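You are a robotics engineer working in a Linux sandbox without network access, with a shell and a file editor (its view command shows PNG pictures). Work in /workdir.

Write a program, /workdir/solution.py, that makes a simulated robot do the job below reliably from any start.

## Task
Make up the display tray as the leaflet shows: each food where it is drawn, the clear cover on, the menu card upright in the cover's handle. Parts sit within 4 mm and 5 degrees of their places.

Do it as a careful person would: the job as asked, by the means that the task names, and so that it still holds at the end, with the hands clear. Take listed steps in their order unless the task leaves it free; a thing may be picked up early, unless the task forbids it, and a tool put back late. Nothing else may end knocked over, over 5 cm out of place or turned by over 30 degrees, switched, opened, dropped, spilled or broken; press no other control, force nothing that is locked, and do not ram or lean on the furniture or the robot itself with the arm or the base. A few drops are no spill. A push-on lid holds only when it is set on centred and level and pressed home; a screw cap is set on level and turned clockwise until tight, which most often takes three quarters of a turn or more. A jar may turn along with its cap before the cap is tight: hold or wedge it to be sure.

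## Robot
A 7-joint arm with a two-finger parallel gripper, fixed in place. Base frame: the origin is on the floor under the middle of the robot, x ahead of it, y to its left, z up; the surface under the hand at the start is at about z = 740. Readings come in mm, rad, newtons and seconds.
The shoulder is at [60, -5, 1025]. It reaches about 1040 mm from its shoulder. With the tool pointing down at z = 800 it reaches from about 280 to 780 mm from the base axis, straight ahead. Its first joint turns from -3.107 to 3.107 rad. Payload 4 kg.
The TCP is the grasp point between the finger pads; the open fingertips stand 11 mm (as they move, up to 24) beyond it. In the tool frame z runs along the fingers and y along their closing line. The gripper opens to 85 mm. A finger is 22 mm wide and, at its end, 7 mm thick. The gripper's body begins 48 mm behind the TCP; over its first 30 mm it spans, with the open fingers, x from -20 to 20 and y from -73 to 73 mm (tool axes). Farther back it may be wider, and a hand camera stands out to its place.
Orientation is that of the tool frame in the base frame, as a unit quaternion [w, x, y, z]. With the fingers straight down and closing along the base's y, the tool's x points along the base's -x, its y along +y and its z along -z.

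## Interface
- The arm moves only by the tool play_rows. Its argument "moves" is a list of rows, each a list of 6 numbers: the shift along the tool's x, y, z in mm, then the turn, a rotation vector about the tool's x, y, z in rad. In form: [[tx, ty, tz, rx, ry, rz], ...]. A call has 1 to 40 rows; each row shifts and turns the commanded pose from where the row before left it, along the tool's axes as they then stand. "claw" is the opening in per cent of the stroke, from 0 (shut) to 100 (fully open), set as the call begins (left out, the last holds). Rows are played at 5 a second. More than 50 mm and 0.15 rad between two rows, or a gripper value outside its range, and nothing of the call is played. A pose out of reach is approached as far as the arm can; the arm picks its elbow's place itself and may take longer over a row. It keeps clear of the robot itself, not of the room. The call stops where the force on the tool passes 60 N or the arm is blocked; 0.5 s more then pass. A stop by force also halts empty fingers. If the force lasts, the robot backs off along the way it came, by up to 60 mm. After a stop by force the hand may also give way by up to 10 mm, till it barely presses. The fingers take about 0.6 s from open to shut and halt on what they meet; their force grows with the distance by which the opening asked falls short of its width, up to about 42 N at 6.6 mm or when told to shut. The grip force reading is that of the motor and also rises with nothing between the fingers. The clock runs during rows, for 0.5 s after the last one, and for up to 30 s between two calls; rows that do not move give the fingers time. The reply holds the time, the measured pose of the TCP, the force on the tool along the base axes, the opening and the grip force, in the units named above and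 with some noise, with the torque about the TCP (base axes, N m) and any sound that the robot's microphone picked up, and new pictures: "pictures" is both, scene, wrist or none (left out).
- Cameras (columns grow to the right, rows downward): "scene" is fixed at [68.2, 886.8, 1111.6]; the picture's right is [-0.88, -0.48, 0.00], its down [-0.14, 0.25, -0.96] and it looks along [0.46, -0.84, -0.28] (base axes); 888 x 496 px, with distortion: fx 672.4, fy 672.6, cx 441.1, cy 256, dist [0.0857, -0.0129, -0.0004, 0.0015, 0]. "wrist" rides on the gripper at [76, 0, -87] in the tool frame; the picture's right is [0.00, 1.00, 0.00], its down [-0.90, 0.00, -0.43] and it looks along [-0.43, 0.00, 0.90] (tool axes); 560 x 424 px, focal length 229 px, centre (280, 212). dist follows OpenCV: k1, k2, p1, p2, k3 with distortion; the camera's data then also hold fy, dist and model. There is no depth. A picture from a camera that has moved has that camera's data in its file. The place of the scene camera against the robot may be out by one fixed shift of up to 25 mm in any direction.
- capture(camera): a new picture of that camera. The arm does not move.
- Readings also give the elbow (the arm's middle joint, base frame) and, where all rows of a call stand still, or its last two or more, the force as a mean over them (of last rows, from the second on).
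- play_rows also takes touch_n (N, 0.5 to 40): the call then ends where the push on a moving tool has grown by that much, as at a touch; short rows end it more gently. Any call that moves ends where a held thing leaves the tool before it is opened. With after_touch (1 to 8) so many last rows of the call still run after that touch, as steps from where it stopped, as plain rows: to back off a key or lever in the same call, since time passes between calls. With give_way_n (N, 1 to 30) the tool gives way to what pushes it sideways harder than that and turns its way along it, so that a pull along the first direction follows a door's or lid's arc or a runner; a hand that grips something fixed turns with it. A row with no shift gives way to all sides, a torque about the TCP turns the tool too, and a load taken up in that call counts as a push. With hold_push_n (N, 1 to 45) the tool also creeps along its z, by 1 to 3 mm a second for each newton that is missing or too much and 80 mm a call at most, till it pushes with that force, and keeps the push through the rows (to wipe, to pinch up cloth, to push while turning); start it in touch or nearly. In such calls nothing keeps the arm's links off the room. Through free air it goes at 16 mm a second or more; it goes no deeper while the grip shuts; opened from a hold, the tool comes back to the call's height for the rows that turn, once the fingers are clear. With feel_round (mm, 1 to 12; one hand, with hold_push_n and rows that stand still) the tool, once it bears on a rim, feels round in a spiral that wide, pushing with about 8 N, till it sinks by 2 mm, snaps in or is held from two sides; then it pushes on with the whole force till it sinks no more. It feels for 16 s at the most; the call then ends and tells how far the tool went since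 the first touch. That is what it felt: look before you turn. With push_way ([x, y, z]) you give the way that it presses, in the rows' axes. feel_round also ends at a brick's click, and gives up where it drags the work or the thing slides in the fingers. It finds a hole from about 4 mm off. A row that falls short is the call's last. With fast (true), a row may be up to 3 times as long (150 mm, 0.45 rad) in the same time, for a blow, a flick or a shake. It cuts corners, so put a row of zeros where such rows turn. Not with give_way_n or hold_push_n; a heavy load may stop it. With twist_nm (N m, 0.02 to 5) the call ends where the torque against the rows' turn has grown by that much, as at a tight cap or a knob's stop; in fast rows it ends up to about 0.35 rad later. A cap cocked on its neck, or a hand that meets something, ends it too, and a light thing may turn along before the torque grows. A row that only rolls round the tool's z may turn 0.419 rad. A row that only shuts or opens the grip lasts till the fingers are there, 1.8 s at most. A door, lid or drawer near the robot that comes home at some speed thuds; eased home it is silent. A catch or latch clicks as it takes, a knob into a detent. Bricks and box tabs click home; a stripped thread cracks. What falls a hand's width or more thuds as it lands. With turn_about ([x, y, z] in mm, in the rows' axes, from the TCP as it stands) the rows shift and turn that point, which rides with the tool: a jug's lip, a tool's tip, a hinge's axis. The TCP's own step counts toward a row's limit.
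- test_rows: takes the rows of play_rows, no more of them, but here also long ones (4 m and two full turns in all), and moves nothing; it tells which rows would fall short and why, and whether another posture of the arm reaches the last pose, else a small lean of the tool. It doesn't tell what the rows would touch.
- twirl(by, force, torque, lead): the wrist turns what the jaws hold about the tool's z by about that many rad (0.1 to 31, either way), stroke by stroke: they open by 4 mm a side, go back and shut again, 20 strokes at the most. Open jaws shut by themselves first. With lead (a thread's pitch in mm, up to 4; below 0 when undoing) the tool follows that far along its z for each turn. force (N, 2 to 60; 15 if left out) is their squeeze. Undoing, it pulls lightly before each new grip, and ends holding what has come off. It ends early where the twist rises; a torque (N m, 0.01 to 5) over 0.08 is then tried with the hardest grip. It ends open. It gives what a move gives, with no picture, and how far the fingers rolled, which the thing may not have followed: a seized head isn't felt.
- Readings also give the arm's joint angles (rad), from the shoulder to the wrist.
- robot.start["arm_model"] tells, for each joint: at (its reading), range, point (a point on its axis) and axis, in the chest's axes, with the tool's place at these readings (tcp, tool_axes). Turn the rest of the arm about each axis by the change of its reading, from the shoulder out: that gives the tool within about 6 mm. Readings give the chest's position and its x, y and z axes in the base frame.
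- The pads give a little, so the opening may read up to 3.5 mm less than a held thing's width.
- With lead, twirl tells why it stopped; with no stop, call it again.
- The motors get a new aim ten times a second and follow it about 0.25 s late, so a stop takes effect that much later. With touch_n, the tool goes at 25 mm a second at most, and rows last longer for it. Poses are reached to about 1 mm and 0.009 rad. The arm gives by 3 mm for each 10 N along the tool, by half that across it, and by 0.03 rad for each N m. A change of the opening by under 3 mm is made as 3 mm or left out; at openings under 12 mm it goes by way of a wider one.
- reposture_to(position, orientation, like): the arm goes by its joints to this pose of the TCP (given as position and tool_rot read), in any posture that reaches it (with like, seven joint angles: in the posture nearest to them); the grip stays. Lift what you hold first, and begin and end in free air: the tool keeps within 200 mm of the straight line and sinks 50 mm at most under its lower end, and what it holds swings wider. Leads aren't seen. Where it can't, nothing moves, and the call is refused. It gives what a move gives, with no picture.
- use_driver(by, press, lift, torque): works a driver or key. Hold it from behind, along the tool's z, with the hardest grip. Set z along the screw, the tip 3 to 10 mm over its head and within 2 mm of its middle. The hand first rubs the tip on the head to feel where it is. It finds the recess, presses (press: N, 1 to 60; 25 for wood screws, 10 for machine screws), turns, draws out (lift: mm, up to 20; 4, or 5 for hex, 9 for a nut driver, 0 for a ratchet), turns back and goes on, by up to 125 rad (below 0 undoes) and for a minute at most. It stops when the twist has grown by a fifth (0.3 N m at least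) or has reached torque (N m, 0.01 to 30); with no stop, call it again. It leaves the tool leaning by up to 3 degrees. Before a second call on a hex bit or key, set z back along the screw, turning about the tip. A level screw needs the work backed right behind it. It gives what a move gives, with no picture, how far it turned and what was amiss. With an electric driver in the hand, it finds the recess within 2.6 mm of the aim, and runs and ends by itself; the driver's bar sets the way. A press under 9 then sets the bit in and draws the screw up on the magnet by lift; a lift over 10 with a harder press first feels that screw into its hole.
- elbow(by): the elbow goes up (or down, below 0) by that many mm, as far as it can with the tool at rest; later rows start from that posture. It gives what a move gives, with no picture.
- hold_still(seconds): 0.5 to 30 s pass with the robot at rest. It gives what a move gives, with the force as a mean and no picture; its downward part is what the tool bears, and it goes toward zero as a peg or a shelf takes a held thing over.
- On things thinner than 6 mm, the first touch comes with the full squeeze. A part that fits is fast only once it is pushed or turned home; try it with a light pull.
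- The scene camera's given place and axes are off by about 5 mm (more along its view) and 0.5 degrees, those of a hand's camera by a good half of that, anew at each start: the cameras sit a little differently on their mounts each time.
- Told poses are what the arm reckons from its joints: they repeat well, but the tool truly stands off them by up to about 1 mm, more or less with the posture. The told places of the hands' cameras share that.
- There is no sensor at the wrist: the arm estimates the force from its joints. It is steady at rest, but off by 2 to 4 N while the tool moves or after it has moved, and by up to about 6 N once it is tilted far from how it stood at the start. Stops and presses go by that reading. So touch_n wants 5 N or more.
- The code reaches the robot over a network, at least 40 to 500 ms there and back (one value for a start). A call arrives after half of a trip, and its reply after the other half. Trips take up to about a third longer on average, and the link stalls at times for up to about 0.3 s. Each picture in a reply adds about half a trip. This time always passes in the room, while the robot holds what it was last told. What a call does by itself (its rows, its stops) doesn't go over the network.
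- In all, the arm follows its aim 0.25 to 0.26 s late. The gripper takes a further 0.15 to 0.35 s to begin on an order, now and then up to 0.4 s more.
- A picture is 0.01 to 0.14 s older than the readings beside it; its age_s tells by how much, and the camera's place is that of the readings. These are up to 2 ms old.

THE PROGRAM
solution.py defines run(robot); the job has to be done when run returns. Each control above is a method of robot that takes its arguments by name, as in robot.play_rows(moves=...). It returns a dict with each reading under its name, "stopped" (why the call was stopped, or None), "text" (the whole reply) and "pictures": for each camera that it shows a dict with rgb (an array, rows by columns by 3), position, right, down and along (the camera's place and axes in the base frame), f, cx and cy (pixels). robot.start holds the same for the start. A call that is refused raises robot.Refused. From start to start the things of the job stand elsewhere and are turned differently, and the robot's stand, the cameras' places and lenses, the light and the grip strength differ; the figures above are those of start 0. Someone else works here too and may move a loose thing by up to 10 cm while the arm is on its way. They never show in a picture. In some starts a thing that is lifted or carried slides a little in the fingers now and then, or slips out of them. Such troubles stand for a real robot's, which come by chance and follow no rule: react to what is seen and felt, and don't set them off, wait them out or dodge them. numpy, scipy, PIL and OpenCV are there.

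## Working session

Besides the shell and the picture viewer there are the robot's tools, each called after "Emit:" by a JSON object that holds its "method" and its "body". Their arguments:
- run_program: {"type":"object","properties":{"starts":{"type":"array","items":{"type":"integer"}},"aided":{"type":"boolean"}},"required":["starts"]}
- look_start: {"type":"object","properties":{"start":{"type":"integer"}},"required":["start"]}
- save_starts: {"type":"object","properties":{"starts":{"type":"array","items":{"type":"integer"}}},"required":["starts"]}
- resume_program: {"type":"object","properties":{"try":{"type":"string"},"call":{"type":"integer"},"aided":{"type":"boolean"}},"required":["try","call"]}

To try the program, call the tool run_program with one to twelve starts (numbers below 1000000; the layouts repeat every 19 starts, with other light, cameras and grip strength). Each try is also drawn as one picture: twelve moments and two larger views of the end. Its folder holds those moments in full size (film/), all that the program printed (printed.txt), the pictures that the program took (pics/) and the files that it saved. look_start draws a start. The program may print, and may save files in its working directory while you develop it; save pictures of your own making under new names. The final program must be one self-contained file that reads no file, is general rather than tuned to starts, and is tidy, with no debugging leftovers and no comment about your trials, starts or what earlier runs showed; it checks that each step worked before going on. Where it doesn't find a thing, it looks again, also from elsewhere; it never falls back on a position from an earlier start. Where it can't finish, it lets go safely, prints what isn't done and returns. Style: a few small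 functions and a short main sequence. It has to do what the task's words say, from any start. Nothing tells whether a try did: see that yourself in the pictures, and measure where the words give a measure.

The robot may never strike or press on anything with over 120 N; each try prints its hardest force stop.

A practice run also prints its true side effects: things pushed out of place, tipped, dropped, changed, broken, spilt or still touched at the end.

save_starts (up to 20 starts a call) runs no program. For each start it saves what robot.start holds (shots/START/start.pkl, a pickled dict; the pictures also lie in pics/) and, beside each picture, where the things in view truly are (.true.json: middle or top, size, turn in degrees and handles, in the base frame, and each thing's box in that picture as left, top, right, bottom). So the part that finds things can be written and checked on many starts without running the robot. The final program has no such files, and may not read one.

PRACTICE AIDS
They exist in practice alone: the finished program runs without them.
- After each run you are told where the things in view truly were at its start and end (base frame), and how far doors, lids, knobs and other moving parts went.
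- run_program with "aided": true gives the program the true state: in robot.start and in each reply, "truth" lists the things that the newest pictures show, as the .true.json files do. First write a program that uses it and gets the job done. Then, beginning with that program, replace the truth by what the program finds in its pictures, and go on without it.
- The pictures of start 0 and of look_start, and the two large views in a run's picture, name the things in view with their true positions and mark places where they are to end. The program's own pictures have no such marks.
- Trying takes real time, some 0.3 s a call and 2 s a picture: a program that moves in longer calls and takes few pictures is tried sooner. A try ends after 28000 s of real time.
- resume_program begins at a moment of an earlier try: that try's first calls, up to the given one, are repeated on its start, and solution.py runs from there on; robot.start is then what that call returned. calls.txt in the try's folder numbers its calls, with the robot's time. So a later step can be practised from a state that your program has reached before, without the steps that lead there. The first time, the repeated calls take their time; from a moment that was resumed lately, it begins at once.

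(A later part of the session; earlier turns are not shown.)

Emit:
{"method": "run_program", "body": {"starts": [62,63,64,65], "aided": true}}

```text
start 62: the program ran to its end; ended at 474 s after 258 calls; force stops 0; side effects: none; picture: runs/044_start62/film.png
truly, at the start (base frame, mm): display tray middle [579.0, 43.0, 763.0], turned -86.0 degrees; rice block middle [624.0, 433.0, 763.0], turned -14.0 degrees; vegetable fritter middle [608.0, 353.0, 755.0], turned -84.0 degrees; fried chicken piece middle [585.0, 275.0, 759.0], turned -7.0 degrees; tempeh finger middle [528.0, 477.0, 753.0], turned -16.0 degrees; tempeh finger middle [517.0, 424.0, 753.0], turned -11.0 degrees; corn round middle [500.0, 362.0, 761.0], turned -104.0 degrees; watermelon block middle [485.0, 292.0, 757.0], turned -108.0 degrees; clear tray cover middle [484.0, -294.0, 776.0], turned 111.0 degrees; menu card middle [734.0, 353.0, 778.0], turned -99.0 degrees
truly, at the end (base frame, mm): display tray middle [580.0, 44.0, 763.0], turned -86.0 degrees; rice block middle [667.0, 101.0, 762.0], turned -91.0 degrees; vegetable fritter middle [597.0, 3.0, 754.0], turned -87.0 degrees; fried chicken piece middle [585.0, 275.0, 759.0], turned -7.0 degrees; tempeh finger middle [528.0, 477.0, 753.0], turned -16.0 degrees; tempeh finger middle [517.0, 424.0, 753.0], turned -11.0 degrees; corn round middle [500.0, 362.0, 761.0], turned -104.0 degrees; watermelon block middle [485.0, 292.0, 757.0], turned -108.0 degrees; clear tray cover middle [484.0, -294.0, 776.0], turned 111.0 degrees; menu card middle [734.0, 353.0, 778.0], turned -99.0 degrees; leaflet middle [883.0, -24.0, 873.0], turned -84.0 degrees; card stand middle [735.0, 353.0, 751.0], turned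 -9.0 degrees; portion pan middle [555.0, 369.0, 746.0], turned -104.0 degrees
28 ! place_food:fritter ['pick_up:fritter', 'move:fritter'] 8: the held thing left the tool; the commande [] (609 352 770) 44.8
52 DROP rice (655 148)
56 move failed rice 79.6
62 tumbled rice (661 99 763) tilt 12 true (-0 0 0)
62 grip (90 0 0) w54 laid (11 -3) room -24
84 nudge True (7 4)
90 tumbled rice (665 101 764) tilt 13 true (-0 0 0)
90 grip (90 0 0) w54 laid (13 2) room -20
111 nudge True (3 2)
117 tumbled rice (666 101 762) tilt 10 true (-1 0 0)
117 grip (90 0 0) w54 laid (10 -0) room -21
135 nudge True (2 2)
141 tumbled rice (666 101 763) tilt 11 true (-0 0 0)
141 grip (90 0 0) w54 laid (11 1) room -18
160 nudge True (2 2)
166 tumbled rice (667 101 763) tilt 10 true (-1 -0 0)
166 grip (270 0 0) w54 laid (-10 -0) room -18
185 nudge True (1 1)
191 tumbled rice (667 100 762) tilt 10 true (-1 1 0)
191 grip (270 0 0) w54 laid (-10 3) room -18
210 nudge True (1 2)
216 tumbled rice (667 102 763) tilt 10 true (-0 -1 0)
216 grip (270 0 0) w54 laid (-9 -1) room -17
234 nudge True (1 1)
240 tumbled rice (667 102 762) tilt 4 true (-0 -1 0)
240 grip (270 0 0) w55 laid (-3 2) room -19
255 nudge True (1 0)
Not done: the rice does not come to lie flat.
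256 END 92.82: fri 1.5/1, ric 93.8/5, chi 293.8/19, inn 371.3/15, out 341.3/15, mel 203.4/112, cor 277.8/8, cov 353.3/17, car 356.0/77/t2

start 63: the program ran to its end; ended at 604 s after 292 calls; force stops 0; side effects: none; picture: runs/044_start63/film.png
truly, at the start (base frame, mm): display tray middle [655.0, 158.0, 763.0], turned -94.0 degrees; rice block middle [591.0, 548.0, 763.0], turned 16.0 degrees; vegetable fritter middle [617.0, 471.0, 755.0], turned -54.0 degrees; fried chicken piece middle [635.0, 391.0, 759.0], turned 23.0 degrees; tempeh finger middle [486.0, 539.0, 753.0], turned 14.0 degrees; tempeh finger middle [502.0, 487.0, 753.0], turned 19.0 degrees; corn round middle [518.0, 425.0, 761.0], turned -74.0 degrees; watermelon block middle [540.0, 357.0, 757.0], turned -78.0 degrees; clear tray cover middle [682.0, -292.0, 776.0], turned -73.0 degrees; menu card middle [759.0, 345.0, 778.0], turned -98.0 degrees; portion pan middle [563.0, 459.0, 746.0], turned -74.0 degrees
truly, at the end (base frame, mm): display tray middle [657.0, 157.0, 763.0], turned -94.0 degrees; rice block middle [743.0, 111.0, 762.0], turned 86.0 degrees; vegetable fritter middle [669.0, 113.0, 754.0], turned -94.0 degrees; fried chicken piece middle [568.0, 222.0, 758.0], turned 21.0 degrees; tempeh finger middle [486.0, 539.0, 753.0], turned 14.0 degrees; tempeh finger middle [503.0, 487.0, 753.0], turned 19.0 degrees; corn round middle [518.0, 425.0, 761.0], turned -74.0 degrees; watermelon block middle [540.0, 357.0, 757.0], turned -78.0 degrees; clear tray cover middle [682.0, -292.0, 776.0], turned -73.0 degrees; menu card middle [759.0, 345.0, 778.0], turned -98.0 degrees; card stand middle [760.0, 345.0, 751.0], turned -8.0 degrees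; portion pan middle [563.0, 459.0, 746.0], turned -74.0 degrees; leaflet middle [929.0, 90.0, 873.0], turned -90.0 degrees
72 DROP chicken (588 210)
76 move failed chicken 73.3
88 tumbled chicken (576 230 764) tilt 39 true (-2 3 180)
88 grip (20 0 0) w45 laid (35 18) room -23
117 nudge True (-6 -13)
123 tumbled chicken (570 216 760) tilt 4 true (-1 5 180)
123 grip (10 0 0) w47 laid (-4 2) room -18
137 nudge True (-0 1)
143 tumbled chicken (572 216 760) tilt 13 true (-3 5 180)
143 grip (40 0 0) w47 laid (-13 1) room -16
161 nudge True (-2 1)
167 tumbled chicken (572 216 760) tilt 17 true (-4 5 180)
167 grip (10 0 0) w46 laid (-14 9) room -16
185 nudge True (-2 1)
191 tumbled chicken (571 216 760) tilt 16 true (-3 5 180)
191 grip (40 0 0) w46 laid (-15 1) room -16
210 nudge True (-1 1)
216 tumbled chicken (571 216 760) tilt 14 true (-3 5 180)
216 grip (10 0 0) w47 laid (-12 7) room -16
235 nudge True (-1 1)
241 tumbled chicken (570 216 763) tilt 37 true (-2 5 180)
241 grip (40 0 0) w48 laid (-36 -12) room -13
267 nudge True (0 1)
273 tumbled chicken (569 217 760) tilt 7 true (-1 5 180)
273 grip (190 0 0) w47 laid (-7 -2) room -21
289 nudge True (1 0)
Not done: the chicken does not come to lie flat.
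290 END 112.80: fri 1.9/0, ric 3.3/0, chi 103.4/55/t180, inn 389.2/23, out 366.5/23, mel 146.4/74, cor 259.7/6, cov 451.2/21, car 230.9/86/t2

start 64: the program ran to its end; ended at 436 s after 229 calls; force stops 0; side effects: none; picture: runs/044_start64/film.png
truly, at the start (base frame, mm): display tray middle [681.0, -112.0, 763.0], turned -176.0 degrees; rice block middle [622.0, 304.0, 763.0], turned 7.0 degrees; vegetable fritter middle [635.0, 223.0, 755.0], turned -63.0 degrees; fried chicken piece middle [641.0, 142.0, 759.0], turned 14.0 degrees; tempeh finger middle [516.0, 311.0, 753.0], turned 5.0 degrees; tempeh finger middle [525.0, 257.0, 753.0], turned 10.0 degrees; corn round middle [531.0, 194.0, 761.0], turned -83.0 degrees; watermelon block middle [542.0, 122.0, 757.0], turned -87.0 degrees; clear tray cover middle [569.0, -470.0, 776.0], turned 93.0 degrees; menu card middle [750.0, 177.0, 778.0], turned -105.0 degrees
truly, at the end (base frame, mm): display tray middle [681.0, -112.0, 763.0], turned -176.0 degrees; rice block middle [622.0, 304.0, 763.0], turned 7.0 degrees; vegetable fritter middle [629.0, -30.0, 754.0], turned -146.0 degrees; fried chicken piece middle [641.0, 142.0, 759.0], turned 14.0 degrees; tempeh finger middle [516.0, 311.0, 753.0], turned 5.0 degrees; tempeh finger middle [525.0, 257.0, 753.0], turned 10.0 degrees; corn round middle [531.0, 194.0, 761.0], turned -83.0 degrees; watermelon block middle [542.0, 122.0, 757.0], turned -87.0 degrees; clear tray cover middle [569.0, -470.0, 776.0], turned 93.0 degrees; menu card middle [750.0, 177.0, 778.0], turned -105.0 degrees; card stand middle [751.0, 176.0, 751.0], turned -15.0 degrees; portion pan middle [580.0, 220.0, 746.0], turned -83.0 degrees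; leaflet middle [919.0, -214.0, 873.0], turned -88.0 degrees
28 ! place_food:fritter ['pick_up:fritter', 'move:fritter'] 8: the held thing left the tool; the commande [] (636 223 770) 45.1
34 DROP fritter (639 -31)
38 move failed fritter 73.3
44 tumbled fritter (635 -44 754) tilt 10 true (-1 -1 0)
44 grip (290 0 0) w55 laid (-6 -8) room -30
59 nudge True (-5 15)
65 tumbled fritter (632 -34 754) tilt 7 true (-1 0 0)
65 grip (120 0 0) w54 laid (6 5) room -17
83 nudge True (-2 5)
89 tumbled fritter (631 -31 755) tilt 12 true (-1 -0 0)
89 grip (350 0 0) w51 laid (7 -9) room -9
108 nudge True (-0 1)
114 tumbled fritter (629 -29 754) tilt 9 true (-1 -1 0)
114 grip (20 0 0) w50 laid (9 -2) room -10
134 nudge True (1 0)
140 tumbled fritter (630 -29 754) tilt 8 true (-2 -1 0)
140 grip (40 0 0) w50 laid (8 -1) room -11
156 nudge True (1 -0)
162 tumbled fritter (630 -29 754) tilt 8 true (-2 -1 0)
162 grip (20 0 0) w50 laid (8 1) room -10
179 nudge True (1 -0)
185 tumbled fritter (629 -29 755) tilt 12 true (-1 -1 0)
185 grip (20 0 0) w50 laid (10 -6) room -10
204 nudge True (1 -1)
210 tumbled fritter (630 -28 755) tilt 12 true (-2 -2 0)
210 grip (0 0 0) w50 laid (11 -4) room -11
226 nudge True (1 -1)
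Not done: the fritter does not come to lie flat.
227 END 126.83: fri 98.7/30, ric 507.3/3, chi 173.6/130, inn 495.8/84, out 507.3/84, mel 232.0/1, cor 363.1/10, cov 376.9/89, car 309.6/19/t2

start 65: the program ran to its end; ended at 1377 s after 631 calls; force stops 0; side effects: show fritter broken; picture: runs/044_start65/film.png
truly, at the start (base frame, mm): display tray middle [540.0, 45.0, 763.0], turned 68.0 degrees; rice block middle [585.0, 510.0, 763.0], turned 2.0 degrees; vegetable fritter middle [592.0, 429.0, 755.0], turned -68.0 degrees; fried chicken piece middle [591.0, 347.0, 759.0], turned 9.0 degrees; tempeh finger middle [480.0, 526.0, 753.0], turned 0.0 degrees; tempeh finger middle [484.0, 472.0, 753.0], turned 5.0 degrees; corn round middle [485.0, 408.0, 761.0], turned -88.0 degrees; watermelon block middle [490.0, 336.0, 757.0], turned -92.0 degrees; clear tray cover middle [650.0, -312.0, 776.0], turned 80.0 degrees; menu card middle [704.0, 389.0, 778.0], turned -116.0 degrees; portion pan middle [536.0, 430.0, 746.0], turned -88.0 degrees; card stand middle [705.0, 389.0, 751.0], turned -26.0 degrees
truly, at the end (base frame, mm): display tray middle [548.0, 39.0, 763.0], turned 67.0 degrees; rice block middle [484.0, 115.0, 762.0], turned 66.0 degrees; vegetable fritter middle [549.0, 78.0, 754.0], turned -175.0 degrees; fried chicken piece middle [643.0, 46.0, 758.0], turned 124.0 degrees; tempeh finger middle [452.0, 43.0, 753.0], turned -24.0 degrees; tempeh finger middle [441.0, 12.0, 753.0], turned -23.0 degrees; corn round middle [533.0, -2.0, 760.0], turned -101.0 degrees; watermelon block middle [610.0, -44.0, 756.0], turned 156.0 degrees; clear tray cover middle [650.0, -312.0, 776.0], turned 80.0 degrees;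 menu card middle [704.0, 389.0, 778.0], turned -116.0 degrees; leaflet middle [897.0, 61.0, 873.0], turned -91.0 degrees
0.0 6.6) tilt 180
66 fritter (0.9 -0.6 -0.8) true (-0.3 -1.2 -7.0 180.0)
78 DROP rice (517 260)
82 move failed rice 79.6
88 tumbled rice (502 216 768) tilt 35 true (-1 1 34)
88 grip (50 0 0) w55 laid (30 20) room 41
121 pinch True dz 2.0 49.7 4.8
135 tumbled rice (355 -207 759) tilt 3 true (-0 2 0)
167 DROP chicken (632 93)
171 move failed chicken 73.3
177 tumbled chicken (645 70 771) tilt 39 true (-5 1 38)
177 grip (310 0 0) w45 laid (-20 33) room -12
202 nudge True (-5 -18)
208 tumbled chicken (638 63 770) tilt 35 true (-5 1 38)
208 grip (310 0 0) w44 laid (-24 27) room 2
241 pinch True dz 1.5 39.5 13.9
255 tumbled chicken (331 -403 755) tilt 4 true (-4 1 0)
372 corn (1.5 0.7 -5.5) true (0.9 0.7 -5.7 0.0)
382 corn (1.6 0.8 -4.6) true (0 0.3 -4.7 0.0)
392 corn (1.5 0.8 -4.4) true (0 0.3 -4.7 0.0)
394 find fritter (-1.1 -1.4 0.0 -151.6) tilt 180
394 fritter (0.8 -1.0 -158.4) true (0.1 -0.1 -7.0 180.0)
410 find fritter (0.1 1.2 0.0 80.6) tilt 180
410 fritter (-4.3 -0.9 -125.8) true (-4.0 -0.6 153.0 180.0)
426 no fritter at (549 85)
438 survey 480
440 no fritter at (588 29)
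442 no fritter at (444 29)
444 no fritter at (649 37)
456 survey 390
458 no fritter at (598 29)
460 no fritter at (457 25)
462 no fritter at (654 40)
474 tumbled fritter (585 26 797) tilt 6 true (-2 -1 180)
474 grip (60 0 0) w51 laid (-5 4) room 10
508 pinch True dz 1.7 42.1 5.6
511 ! place_food:fritter ['go', 'travel', 'lay_out:fritter'] 12: the held thing left the tool; the command [] (310 465 895) 41.1
521 tumbled fritter (312 496 752) tilt 7 true (-1 -2 180)
523 find fritter (-2.6 -2.0 0.9 -120.6) tilt 180
541 find fritter (-1.4 0.6 0.0 6.7) tilt 180
541 fritter (0.7 -2.2 131.5) true (0.1 -2.2 125.0 180.0)
556 move failed fritter 52.0
562 tumbled fritter (552 89 754) tilt 16 true (-0 1 180)
564 find fritter (-1.0 -3.4 0.2 -125.7) tilt 180
564 fritter (2.7 4.1 -127.8) true (0.1 5.5 -2.0 180.0)
580 find fritter (-1.6 1.2 0.0 7.1) tilt 180
580 fritter (1.9 -2.5 131.1) true (0.5 -3.1 124.0 180.0)
594 move failed fritter 52.0
600 tumbled fritter (554 88 757) tilt 25 true (-0 1 180)
602 find fritter (-0.4 -2.9 1.0 -125.0) tilt 180
602 fritter (2.7 4.4 -133.9) true (0.5 4.5 -9.0 180.0)
618 find fritter (-1.4 1.1 0.0 6.8) tilt 180
618 fritter (2.0 -3.6 131.2) true (1.8 -3.6 124.0 180.0)
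628 move failed fritter 52.5
Not done: the fritter does not come to its place.
629 END 98.24: fri 7.1/118/t180, ric 2.0/1, chi 1.0/3, inn 0.9/1, out 1.2/0, mel 1.3/1, cor 7.7/12, cov 367.4/13, car 392.9/87/t2
```

```bash
cd /workdir && wc -l prog.py && sed -n 1,420p prog.py
```

```text
1063 prog.py
"""Makes up the display tray as its leaflet shows: the foods, then the cover, then the menu card.

Lengths are in mm, angles in degrees. A pose is x, y, z, yaw, roll, pitch. A thing's origin is the
middle of its underside; a hand pose without roll and pitch has the fingers straight down.
"""
from collections import namedtuple
from contextlib import contextmanager
from itertools import product

import cv2
import numpy as np
from scipy.ndimage import gaussian_filter
from scipy.optimize import differential_evolution
from scipy.spatial.transform import Rotation

TABLE = 740
SHOULDER = np.array([60, 0, 1025])
WRIST = 309.5                        # from the wrist's centre to the TCP
REACH = 724                          # from the shoulder to the wrist's centre
CAMERA = np.array([76, 0, -87])      # in the tool frame
HOME = np.array([450., 0, 1080, 0, 0, 20])
STROKE = 85
TRIES = 8


class Unfinished(Exception):
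    """A step cannot be done."""


class Slipped(Exception):
    """The held thing has left the fingers."""


# ---------------------------------------------------------------- geometry

def wrap(angle, period=360):
    return (angle + period / 2) % period - period / 2


def pose_of(x=0, y=0, z=0, yaw=0, roll=0, pitch=0):
    return np.array([x, y, z, yaw, roll, pitch], float)


def turn(yaw, roll=0, pitch=0):
    return Rotation.from_euler('ZXY', [yaw, roll, pitch], degrees=True).as_matrix()


def placed(points, pose):
    return points @ turn(*pose[3:]).T + pose[:3]


def within(base, local):
    """A pose given in the frame of a level base, in the robot's frame."""
    return np.r_[placed(local[:3], base), base[3] + local[3], local[4:]]


def relative(base, pose):
    """The inverse of within."""
    return np.r_[(pose[:3] - base[:3]) @ turn(*base[3:]), pose[3] - base[3], pose[4:]]


def apart(a, b):
    return np.linalg.norm(a[:2] - b[:2])


def azimuth(point):
    return np.degrees(np.arctan2(point[1] - SHOULDER[1], point[0] - SHOULDER[0]))


def evenly(corners, step):
    """A closed polygon as evenly spaced points."""
    loop = np.vstack([corners, corners[:1]])
    way = np.r_[0, np.cumsum(np.linalg.norm(np.diff(loop, axis=0), axis=1))]
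    at = np.linspace(0, way[-1], int(way[-1] / step), endpoint=False)
    return np.c_[np.interp(at, way, loop[:, 0]), np.interp(at, way, loop[:, 1])]


def oblong(a, b, radius, x=0, y=0, step=2):
    """The outline of a rounded rectangle with the half sides a and b."""
    t = np.linspace(0, np.pi / 2, 7)
    arc = np.c_[a - radius + radius * np.cos(t), b - radius + radius * np.sin(t)]
    return evenly(np.vstack([arc, arc[::-1] * [-1, 1], -arc, arc[::-1] * [1, -1]]), step) + [x, y]


def star(radii, x=0):
    """An outline from its radii, counter-clockwise from the x axis."""
    t = np.arange(len(radii)) * 2 * np.pi / len(radii)
    return evenly(np.c_[np.cos(t), np.sin(t)] * np.array(radii)[:, None], 1.5) + [x, 0]


def solid(outline, *levels):
    """Copies of an outline, stacked at the given (height, scale) levels."""
    middle = outline.mean(0)
    return np.array([np.c_[middle + (outline - middle) * scale, np.full(len(outline), z)] for z, scale in levels])


def points_of(shape):
    return np.concatenate([rings.reshape(-1, 3) for rings, _ in shape])


def corners_of(shape):
    """The outermost points of a shape."""
    points = points_of(shape)
    return np.unique(points[(points @ np.random.default_rng(0).normal(size=(3, 400))).argmax(0)], axis=0)


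def middle_of(points):
    return (points.max(0) + points.min(0)) / 2


def best(options):
    """The (cost, option) pair with the least cost."""
    return min(options, key=lambda option: option[0])


# ---------------------------------------------------------------- the things and the leaflet

# shape: solids, each with the kind of edge that it shows; floor: where it stands at first; period: its
# symmetry about z; tint: log(red / green), log(blue / green) in a band that wide inside its outline
Look = namedtuple('Look', 'shape floor period tint band contrast slack', defaults=[99, .5, (5, 5, 0, 10, 0, 0)])
# width between the pads, opening that holds it unharmed, play on letting go, yaw of the hand,
# x and z of the point between the pads, height of the fingertips
Hold = namedtuple('Hold', 'width squeeze play yaw x z tips')
# the hand on a fallen thing, the width there, how far the fingertips can get past its middle, and the
# tool's axes that lay it flattest
Grasp = namedtuple('Grasp', 'hand width room laid')

FRITTER_RADII = [
    24.9, 26.8, 27.1, 27.3, 26.8, 26.9, 26.3, 25.5, 25.2, 25.3, 24.3, 26.2, 26.4, 27.8, 28.4, 27.9, 27.8, 28.9, 28.5, 27.9,
    27.8, 26.6, 27.2, 25.6, 26.5, 26.8, 25.9, 25.6, 25.8, 25.4, 24.6, 25.1, 25.6, 24.5, 25.4, 25.9, 27.7, 27.2, 27.1, 25.5]
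CHICKEN_RADII = [
    30.7, 30.9, 29.7, 29.8, 27.0, 25.7, 24.3, 22.8, 22.9, 22.5, 22.3, 23.1, 24.0, 26.4, 28.7, 28.8, 29.0, 28.0, 27.0, 28.4,
    28.5, 28.2, 30.1, 29.0, 30.5, 29.1, 27.9, 25.9, 24.0, 22.9, 20.4, 19.5, 20.0, 20.4, 20.4, 21.5, 22.9, 24.1, 25.7, 30.4]
STEEL, GREEN = (.01, -.03), (-.16, -.15)
LOOKS = {
    'tray': Look([(solid(oblong(147.8, 107.8, 18, step=3), (45, 1)), 'steel')], TABLE, 180, STEEL),
    'card': Look([(solid(oblong(49.8, 21.8, 1), (-7, 1), (-4, 1)), 'steel')], TABLE + 8, 180, STEEL, 8, 1.5),  # by its stand
    'cover': Look([(solid(oblong(153.6, 113.6, 25, step=5), (1.5, 1), (12, 1)), 'blue'),
                   (solid(oblong(44, 11, .5), (42, 1), (72, 1)), 'blue')],
                  TABLE, 180, (-.4, .42), 8, .5, (8, 8, 8, 5, 2, 2)),
    'flat card': Look([(solid(oblong(34.3, 7.5, .5), (3, 1)), 'warm'),       # its origin is under the heading
                       (solid(oblong(34.8, 29.8, 1, y=22.5), (0, 1), (3, 1)), 'any')], TABLE, 360, (.6, -.25)),
    'fritter': Look([(solid(star(FRITTER_RADII), (0, .66), (4.2, .94), (11, 1), (17.5, .9), (22, .5)), 'warm')],
                    TABLE + 4, 360, (.41, -.58)),
    'rice': Look([(solid(oblong(39.2, 27.4, 19), (0, .76), (6, .87), (19, 1), (32, .87), (38, .76)), 'any')],
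                 TABLE + 4, 180, (.02, -.08)),
    'chicken': Look([(solid(star(CHICKEN_RADII, -6), (0, .72), (6.2, .82), (15.5, 1), (24, .89), (30, .5)), 'warm'),
                     (solid(oblong(5.5, 6.5, 4, 30.6, 1.3), (11, .7), (16, 1), (21, .7)), 'any')],
                    TABLE + 4, 360, (.35, -.33)),
    'tempeh': Look([(solid(oblong(29.4, 13.1, 7.7), (0, .8), (3.3, .89), (9.5, 1), (15.7, .89), (19, .8)), 'warm')],
                   TABLE + 4, 180, (.3, -.57)),
    'melon': Look([(solid(oblong(20.5, 26.6, 1), (.5, 1), (25.5, 1)), 'any'),
                   (solid(oblong(20.3, 23, 1, y=-3.5), (.5, 1), (25.5, 1)), 'warm')], TABLE + 4, 360, (.9, .05)),
    'corn': Look([(solid(star([21.7, 23.2] * 14), (3.7, 1), (31, 1), (34, .95)), 'warm')], TABLE + 4, 360 / 14, (.15, -.75)),
}
WELLS = [(solid(oblong(*well, step=5), (45, 1)), 'dark') for well in (
    (82.8, 50.4, 20, -53.8, 46.2), (50.4, 50.4, 50.4, 86.2, 46),
    (44.2, 42.1, 20, -92.4, -54.5), (41.4, 42.1, 20, 0, -54.5), (44.2, 42.1, 20, 92.4, -54.5))]
CARD_HEADINGS = [(placed(solid(oblong(34.3, 7.5, .5, y=52.5), (1.5, 1)), pose_of(yaw=yaw, roll=90)), 'warm')
                 for yaw in (0, 180)]
MELON_RIND = solid(oblong(16, .5, .5, y=22.5), (25.5, 1))
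HOLDS = {
    'fritter': Hold(50, 44, 2.5, -5, 0, 11, 5),
    'rice': Hold(54, 49, 2.5, 0, 0, 19, 8),
    'chicken': Hold(46, 42.3, 2.5, -2, -7, 15, 6),
    'tempeh': Hold(26, 22.3, 2.5, 0, 0, 9.5, 5),
    'melon': Hold(41, 36.3, 2.5, 90, 0, 15, 8),
    'corn': Hold(46, 41, 2.5, 0, 0, 20, 12),
    'cover': Hold(22, 0, 16, 0, 0, 60, 48),
    'card': Hold(3, 0, 20, 0, 0, 47, 35),
    'flat card': Hold(70, 0, 12, -90, 0, 0, 0),
}

# The foods in the leaflet's order, with their places in the tray. The tray's x runs along it, its y
# toward the long and the round well.
FOODS = {
    'fritter': pose_of(-13.2, 43.3, 3, 90),
    'rice': pose_of(-88, 43, 3, 90),
    'chicken': pose_of(84, 44.3, 3, 150),
    'inner tempeh': pose_of(-89, -34, 3),
    'outer tempeh': pose_of(-89, -66, 3),
    'melon': pose_of(89, -51, 3, 180),
    'corn': pose_of(0, -51, 3, 180 / 14),
}
# No finger fits between the two tempeh, nor between them and the wall: the inner one is set down
# short of its place and slid there, the outer one is let go just over its place.
LANDINGS = {'inner tempeh': pose_of(y=-12), 'outer tempeh': pose_of(z=13)}
COVER_ON_TRAY = pose_of(z=37)
CARD_IN_COVER = pose_of(z=58)


def kind(name):
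    return 'tempeh' if 'tempeh' in name else name


# ---------------------------------------------------------------- seeing

class View:
    """A picture of the hand camera. The mount's error and the white balance are common to all views."""
    mount = np.zeros(6)
    balance = np.ones(3)

    def __init__(self, picture, gap, holding):
        self.rgb = cv2.GaussianBlur(picture['rgb'].astype(np.float32), (0, 0), .6)
        u, _, vt = np.linalg.svd(np.array([picture[k] for k in ('right', 'down', 'along')]).T)
        self.axes, self.place, self.f = u @ vt, np.array(picture['position']), picture['f']
        self.centre = np.array([picture['cx'], picture['cy']]) - .5
        self.gap, self.holding = gap, holding

    def project(self, points, mount=None):
        mount = View.mount if mount is None else mount
        seen = ((points - self.place) @ self.axes - mount[:3]) @ turn(*mount[3:])
        return seen[..., :2] / np.maximum(seen[..., 2:], 1) * self.f + self.centre

    def sample(self, pixels):
        rgb = cv2.remap(self.rgb, pixels.astype(np.float32), None, cv2.INTER_CUBIC, borderMode=cv2.BORDER_REPLICATE)
        return np.maximum(rgb, 0) * View.balance

    def shows(self, pixels):
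        """Which pixels lie in the picture and clear of the fingers."""
        side, row = np.abs(pixels[..., 0] - self.centre[0]), pixels[..., 1]
        beside = side - .95 * self.gap
        between = (beside < -7) & (not self.holding)
        return (side < 275) & (row > 3) & (row < np.select([between, beside < 30], [340, 238], 250 + beside / 2))


def hue(rgb):
    shade = np.log(rgb + 8)
    return shade[..., ::2] - shade[..., 1:2]


def white_balance(views):
    """Gains that give the green table top its usual hue."""
    rgb = np.concatenate([view.rgb[:240:4, ::4].reshape(-1, 3) for view in views])
    green = (hue(rgb).sum(1) < -.2) & (rgb[:, 1] > 25)
    if not green.any():
        return np.ones(3)
    red, blue = np.exp(GREEN - np.median(hue(rgb[green]), 0))
    return np.array([red, 1, blue])


def features(view, pixels, like):
    """Three layers over a grid of pixels: two for the direction of edges, then the likeness of the colour."""
    layers = cv2.GaussianBlur(np.dstack([view.sample(pixels), 100 * like]), (0, 0), 1)
    slope = np.gradient(layers, axis=1) + 1j * np.gradient(layers, axis=0)
    edge = (slope ** 2).sum(2) / ((np.abs(slope) ** 2).sum(2) + 150)
    field = np.dstack([edge.real, edge.imag, like]) * view.shows(pixels)[..., None]
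    return cv2.GaussianBlur(field.astype(np.float32), (0, 0), .7)


def plan_view(look, view, z, step):
    """A level grid at height z, and a view's features on it for a thing's tint."""
    grid = view.place[:2] + step * (np.indices((400, 400)).T - 200)
    pixels = view.project(np.dstack([grid, np.full(grid.shape[:2], z)]))
    hues, tint = hue(view.sample(pixels)), np.array(look.tint)
    depth = np.clip(hues @ tint / (tint @ tint), .6, 1.3)[..., None]
    return grid, features(view, pixels, np.exp(-((hues - depth * tint) ** 2).sum(2) / (.07 + .08 * np.linalg.norm(tint)) ** 2))


def stencil(outline, band, contrast):
    """Weights for a plan view's three layers that answer to an outline (in grid steps)."""
    half = int(np.abs(outline).max()) + 8
    mask = cv2.fillPoly(np.zeros((2 * half + 1,) * 2, np.uint8), [np.int32((outline + half) * 16)], 1, shift=4)
    depth = cv2.distanceTransform(mask, cv2.DIST_L2, 5) - cv2.distanceTransform(1 - mask, cv2.DIST_L2, 5)
    soft = cv2.GaussianBlur(mask.astype(np.float32), (0, 0), .8)
    rim = (np.gradient(soft, axis=1) + 1j * np.gradient(soft, axis=0)) ** 2
    rim /= np.abs(rim).sum()
    inner, outer = (depth > 0) & (depth < band + 1), (depth < -1) & (depth > -6)
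    return np.float32([rim.real, rim.imag, inner / inner.sum() - contrast * outer / outer.sum()])


def search(look, view, floor):
    """The three rough poses, with their scores, at which a thing's outline and tint match a view best."""
    rings = look.shape[0][0]
    outline = rings[len(rings) // 2]
    size, z = np.linalg.norm(outline[:, :2], axis=1).max(), floor + outline[0, 2]
    step = max(size / 36, (view.place[2] - z) / view.f)
    grid, field = plan_view(look, view, z, step)
    yaws = np.arange(0, look.period, 150 * step / size)
    scores = [sum(cv2.filter2D(field[..., k], -1, weights, borderType=cv2.BORDER_CONSTANT) for k, weights in
                  enumerate(stencil((outline @ turn(yaw).T)[:, :2] / step, look.band / step, look.contrast))) for yaw in yaws]
    top, found = np.max(scores, 0), []
    for _ in range(3):
        at = np.unravel_index(top.argmax(), top.shape)
        found.append((float(top[at]), pose_of(*grid[at], floor, yaws[np.argmax([s[at] for s in scores])])))
        top[np.linalg.norm(grid - grid[at], axis=2) < .8 * size] = -1
    return found


def edge_offsets(view, pixels, normals, cue, span):
    """How many pixels out along each normal the best edge of that kind lies; NaN where there is none."""
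    steps = np.arange(-span - 2.5, span + 2.6, .25)
    line = view.sample(pixels[:, None] + normals[:, None] * steps[:, None])
    drop = line[:, 6:-14] - line[:, 14:-6]
    strength = np.linalg.norm(drop, axis=2)
    if cue in ('steel', 'dark'):
        strength = drop @ ((2, -4, 2) if cue == 'steel' else (-.6, -.6, -.6))
    elif cue in ('warm', 'blue'):
        warmth = (line[..., 0] - line[..., 2]) / (line.sum(2) + 30)
        strength *= np.clip((warmth[:, :-20] - warmth[:, 20:]) / (.16 if cue == 'warm' else -.12), 0, 1)
    peak = strength.argmax(1)
    return np.where((strength.max(1) > 10) & (peak > 0) & (peak < strength.shape[1] - 1), steps[10:-10][peak], np.nan)


def match(shape, pose, view, span):
    """One row for each point of a shape's outline in a view: the point, its pixel, normal and edge offset."""
    rows = [np.zeros((0, 8))]
    for rings, cue in shape:
        pixels = view.project(placed(rings, pose))
        along = (np.roll(pixels, -1, 1) - np.roll(pixels, 1, 1)).mean(0)
        normals = along[:, ::-1] * [-1, 1] / (np.linalg.norm(along, axis=1, keepdims=True) + 1e-9)
        facing = ((pixels - pixels.mean(1, keepdims=True)) * normals).sum() > 0
        outermost = (pixels * normals).sum(2).argmax(0), np.arange(len(normals))
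        seen = view.shows(pixels[outermost])
        if facing and seen.any():
            points, pixels, normals = rings[outermost][seen], pixels[outermost][seen], normals[seen]
            rows.append(np.c_[points, pixels, normals, edge_offsets(view, pixels, normals, cue, span)])
    return np.vstack(rows)


def agreement(shape, pose, view, within_pixels):
    """The share of an outline in a view that lies near edges."""
    offsets = match(shape, pose, view, within_pixels + 1)[:, 7]
    return np.sum(np.abs(offsets) < within_pixels) / max(len(offsets), 1)


def support(rows, pose, view):
    """The share of an outline that lies on edges, in the direction where that share is least."""
    hit = np.abs(rows[:, 7]) < .6 + .5 * view.f / np.linalg.norm(pose[:3] - view.place)
    moved = view.project(placed(rows[:, :3], pose)[:, None] + [[0, 0, 0], [1, 0, 0], [0, 1, 0]])
    normals = ((moved[:, 1:] - moved[:, :1]) * rows[:, None, 5:7]).sum(2)
    normals /= np.linalg.norm(normals, axis=1, keepdims=True) + 1e-9
    have, full = normals[hit].T @ normals[hit], normals.T @ normals + 2 * np.eye(2)
    return np.linalg.eigvals(np.linalg.solve(full, have)).real.min()


def fit(shape, guess, views, slack, spans=(6, 6, 4, 4, 2.5, 2, 2)):
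    """Draws a shape onto the edges in some views; returns its pose and its support in the worst view.

    slack tells how far each number of the pose may be out. Six more numbers free the camera's mount too.
    """
    start = np.r_[guess, View.mount]
    free, x = np.flatnonzero(slack), start.copy()
    stiffness = np.array(slack, float)[free] ** -2

    def misses(x):
        return np.concatenate([((view.project(placed(m[:, :3], x[:6]), x[6:]) - m[:, 3:5]) * m[:, 5:7]).sum(1) - m[:, 7]
                               for view, m in zip(views, found)])

    for span in spans:
        matches = [match(shape, x[:6], view, span) for view in views]
        found = [m[np.isfinite(m[:, 7])] for m in matches]
        miss, step = misses(x), np.zeros(len(free))
        slope = np.array([(misses(x + .05 * np.eye(12)[k]) - miss) / .05 for k in free]).T
        for _ in range(5):
            weighted = slope.T / (1 + ((miss + slope @ step) / (span / 4)) ** 2)
            step = -np.linalg.solve(weighted @ slope + np.diag(stiffness), weighted @ miss + stiffness * (x - start)[free])
        x[free] += step
        View.mount = x[6:].copy()
    return x[:6], min(support(m, x[:6], view) for view, m in zip(views, matches))


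def right_way_round(name, pose, view):
    """Tells the melon's two ends apart: the one with the rind is less red."""
    rind, flesh = (hue(view.sample(view.project(placed(MELON_RIND * [1, side, 1], pose))))[..., 0].mean() for side in (1, -1))
    return name != 'melon' or flesh > rind


def colour_bins(view):
    rgb = view.rgb * View.balance
    return tuple(np.dstack([9 * hue(rgb) + 12, 4 * np.log(rgb.sum(2) + 24) - 12]).clip(0, 31).astype(int).transpose(2, 0, 1))


def palette(view, outline):
    """How common each colour is inside the hull of some pixels."""
    mask, counts = cv2.fillConvexPoly(np.zeros(view.rgb.shape[:2]), cv2.convexHull(np.int32(outline)), 1), np.zeros((32,) * 3)
    np.add.at(counts, colour_bins(view), cv2.erode(mask, None))
    return gaussian_filter(counts, (1, 1, 1.5)) / counts.sum()


def colour_field(view, colours):
    """A view's features for a thing's own colours, with the likeness summed along the rows."""
    pixels = np.indices(view.rgb.shape[1::-1]).T
    like = colours / (colours + palette(view, pixels[:240].reshape(-1, 2)) + 1e-5) - .5
    field = features(view, pixels, like[colour_bins(view)])
    field[..., 2] = field[..., 2].cumsum(1)
    return field


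def silhouette_scores(clouds, view, field):
    """For each cloud of points, how well its hull covers the thing's colours and follows edges."""
    pixels, ways = np.float32(view.project(clouds)), np.float32(star([4] * 24)[:, :2])
    hulls = np.take_along_axis(pixels, (ways @ pixels.transpose(0, 2, 1)).argmax(2)[..., None], 1)
    sides = np.roll(hulls, -1, 1) - hulls
    values = np.mean([cv2.remap(field, hulls + at * sides, None, cv2.INTER_LINEAR, borderMode=cv2.BORDER_REPLICATE)
                      for at in (.125, .375, .625, .875)], 0)
    sides = sides @ [1, 1j]
    edges = -((values[..., :2] @ [1, -1j]) * sides ** 2 / (abs(sides) + 1e-6)).real.sum(1) / (abs(sides).sum(1) + 1e-6)
    radius = np.linalg.norm(clouds.std(1), axis=1) * view.f / np.linalg.norm(clouds.mean(1) - view.place, axis=1)
    return 2.5 * edges + np.minimum((values[..., 2] * sides.imag).sum(1) / (np.pi * radius ** 2), .7)


def fit_tumbled(shape, near, views, fields, taken):
    """Fits a shape that may lie any way up, away from the taken places: the cost, its corners and its z axis."""
    corners = corners_of(shape) - middle_of(corners_of(shape))

    def clouds(x):
        return corners @ Rotation.from_rotvec(x[3:].T).as_matrix().transpose(0, 2, 1) + x[:3].T[:, None]

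    def cost(x):
        points = clouds(x)
        crowding = sum(np.maximum(0, 1 - np.linalg.norm(x[:3].T - place, axis=1) / 20) for place in taken)
        sunk = np.maximum(0, TABLE - 1 - points[..., 2].min(1)) / 20
        return crowding + sunk - np.mean([silhouette_scores(points, *seen) for seen in zip(views, fields)], 0)

    bounds = [(at - 35, at + 35) for at in near[:2]] + [(TABLE, TABLE + 90)] + [(-2.5, 2.5)] * 3
    runs = [differential_evolution(cost, bounds, strategy='randtobest1bin', maxiter=70, popsize=20, mutation=(.4, .9),
                                   recombination=.9, polish=False, vectorized=True, updating='deferred') for _ in range(4)]
    doubt, x = best((run.fun, run.x) for run in runs)
    return doubt, (clouds(x[:, None])[0], Rotation.from_rotvec(x[3:]).apply([0, 0, 1]))
```

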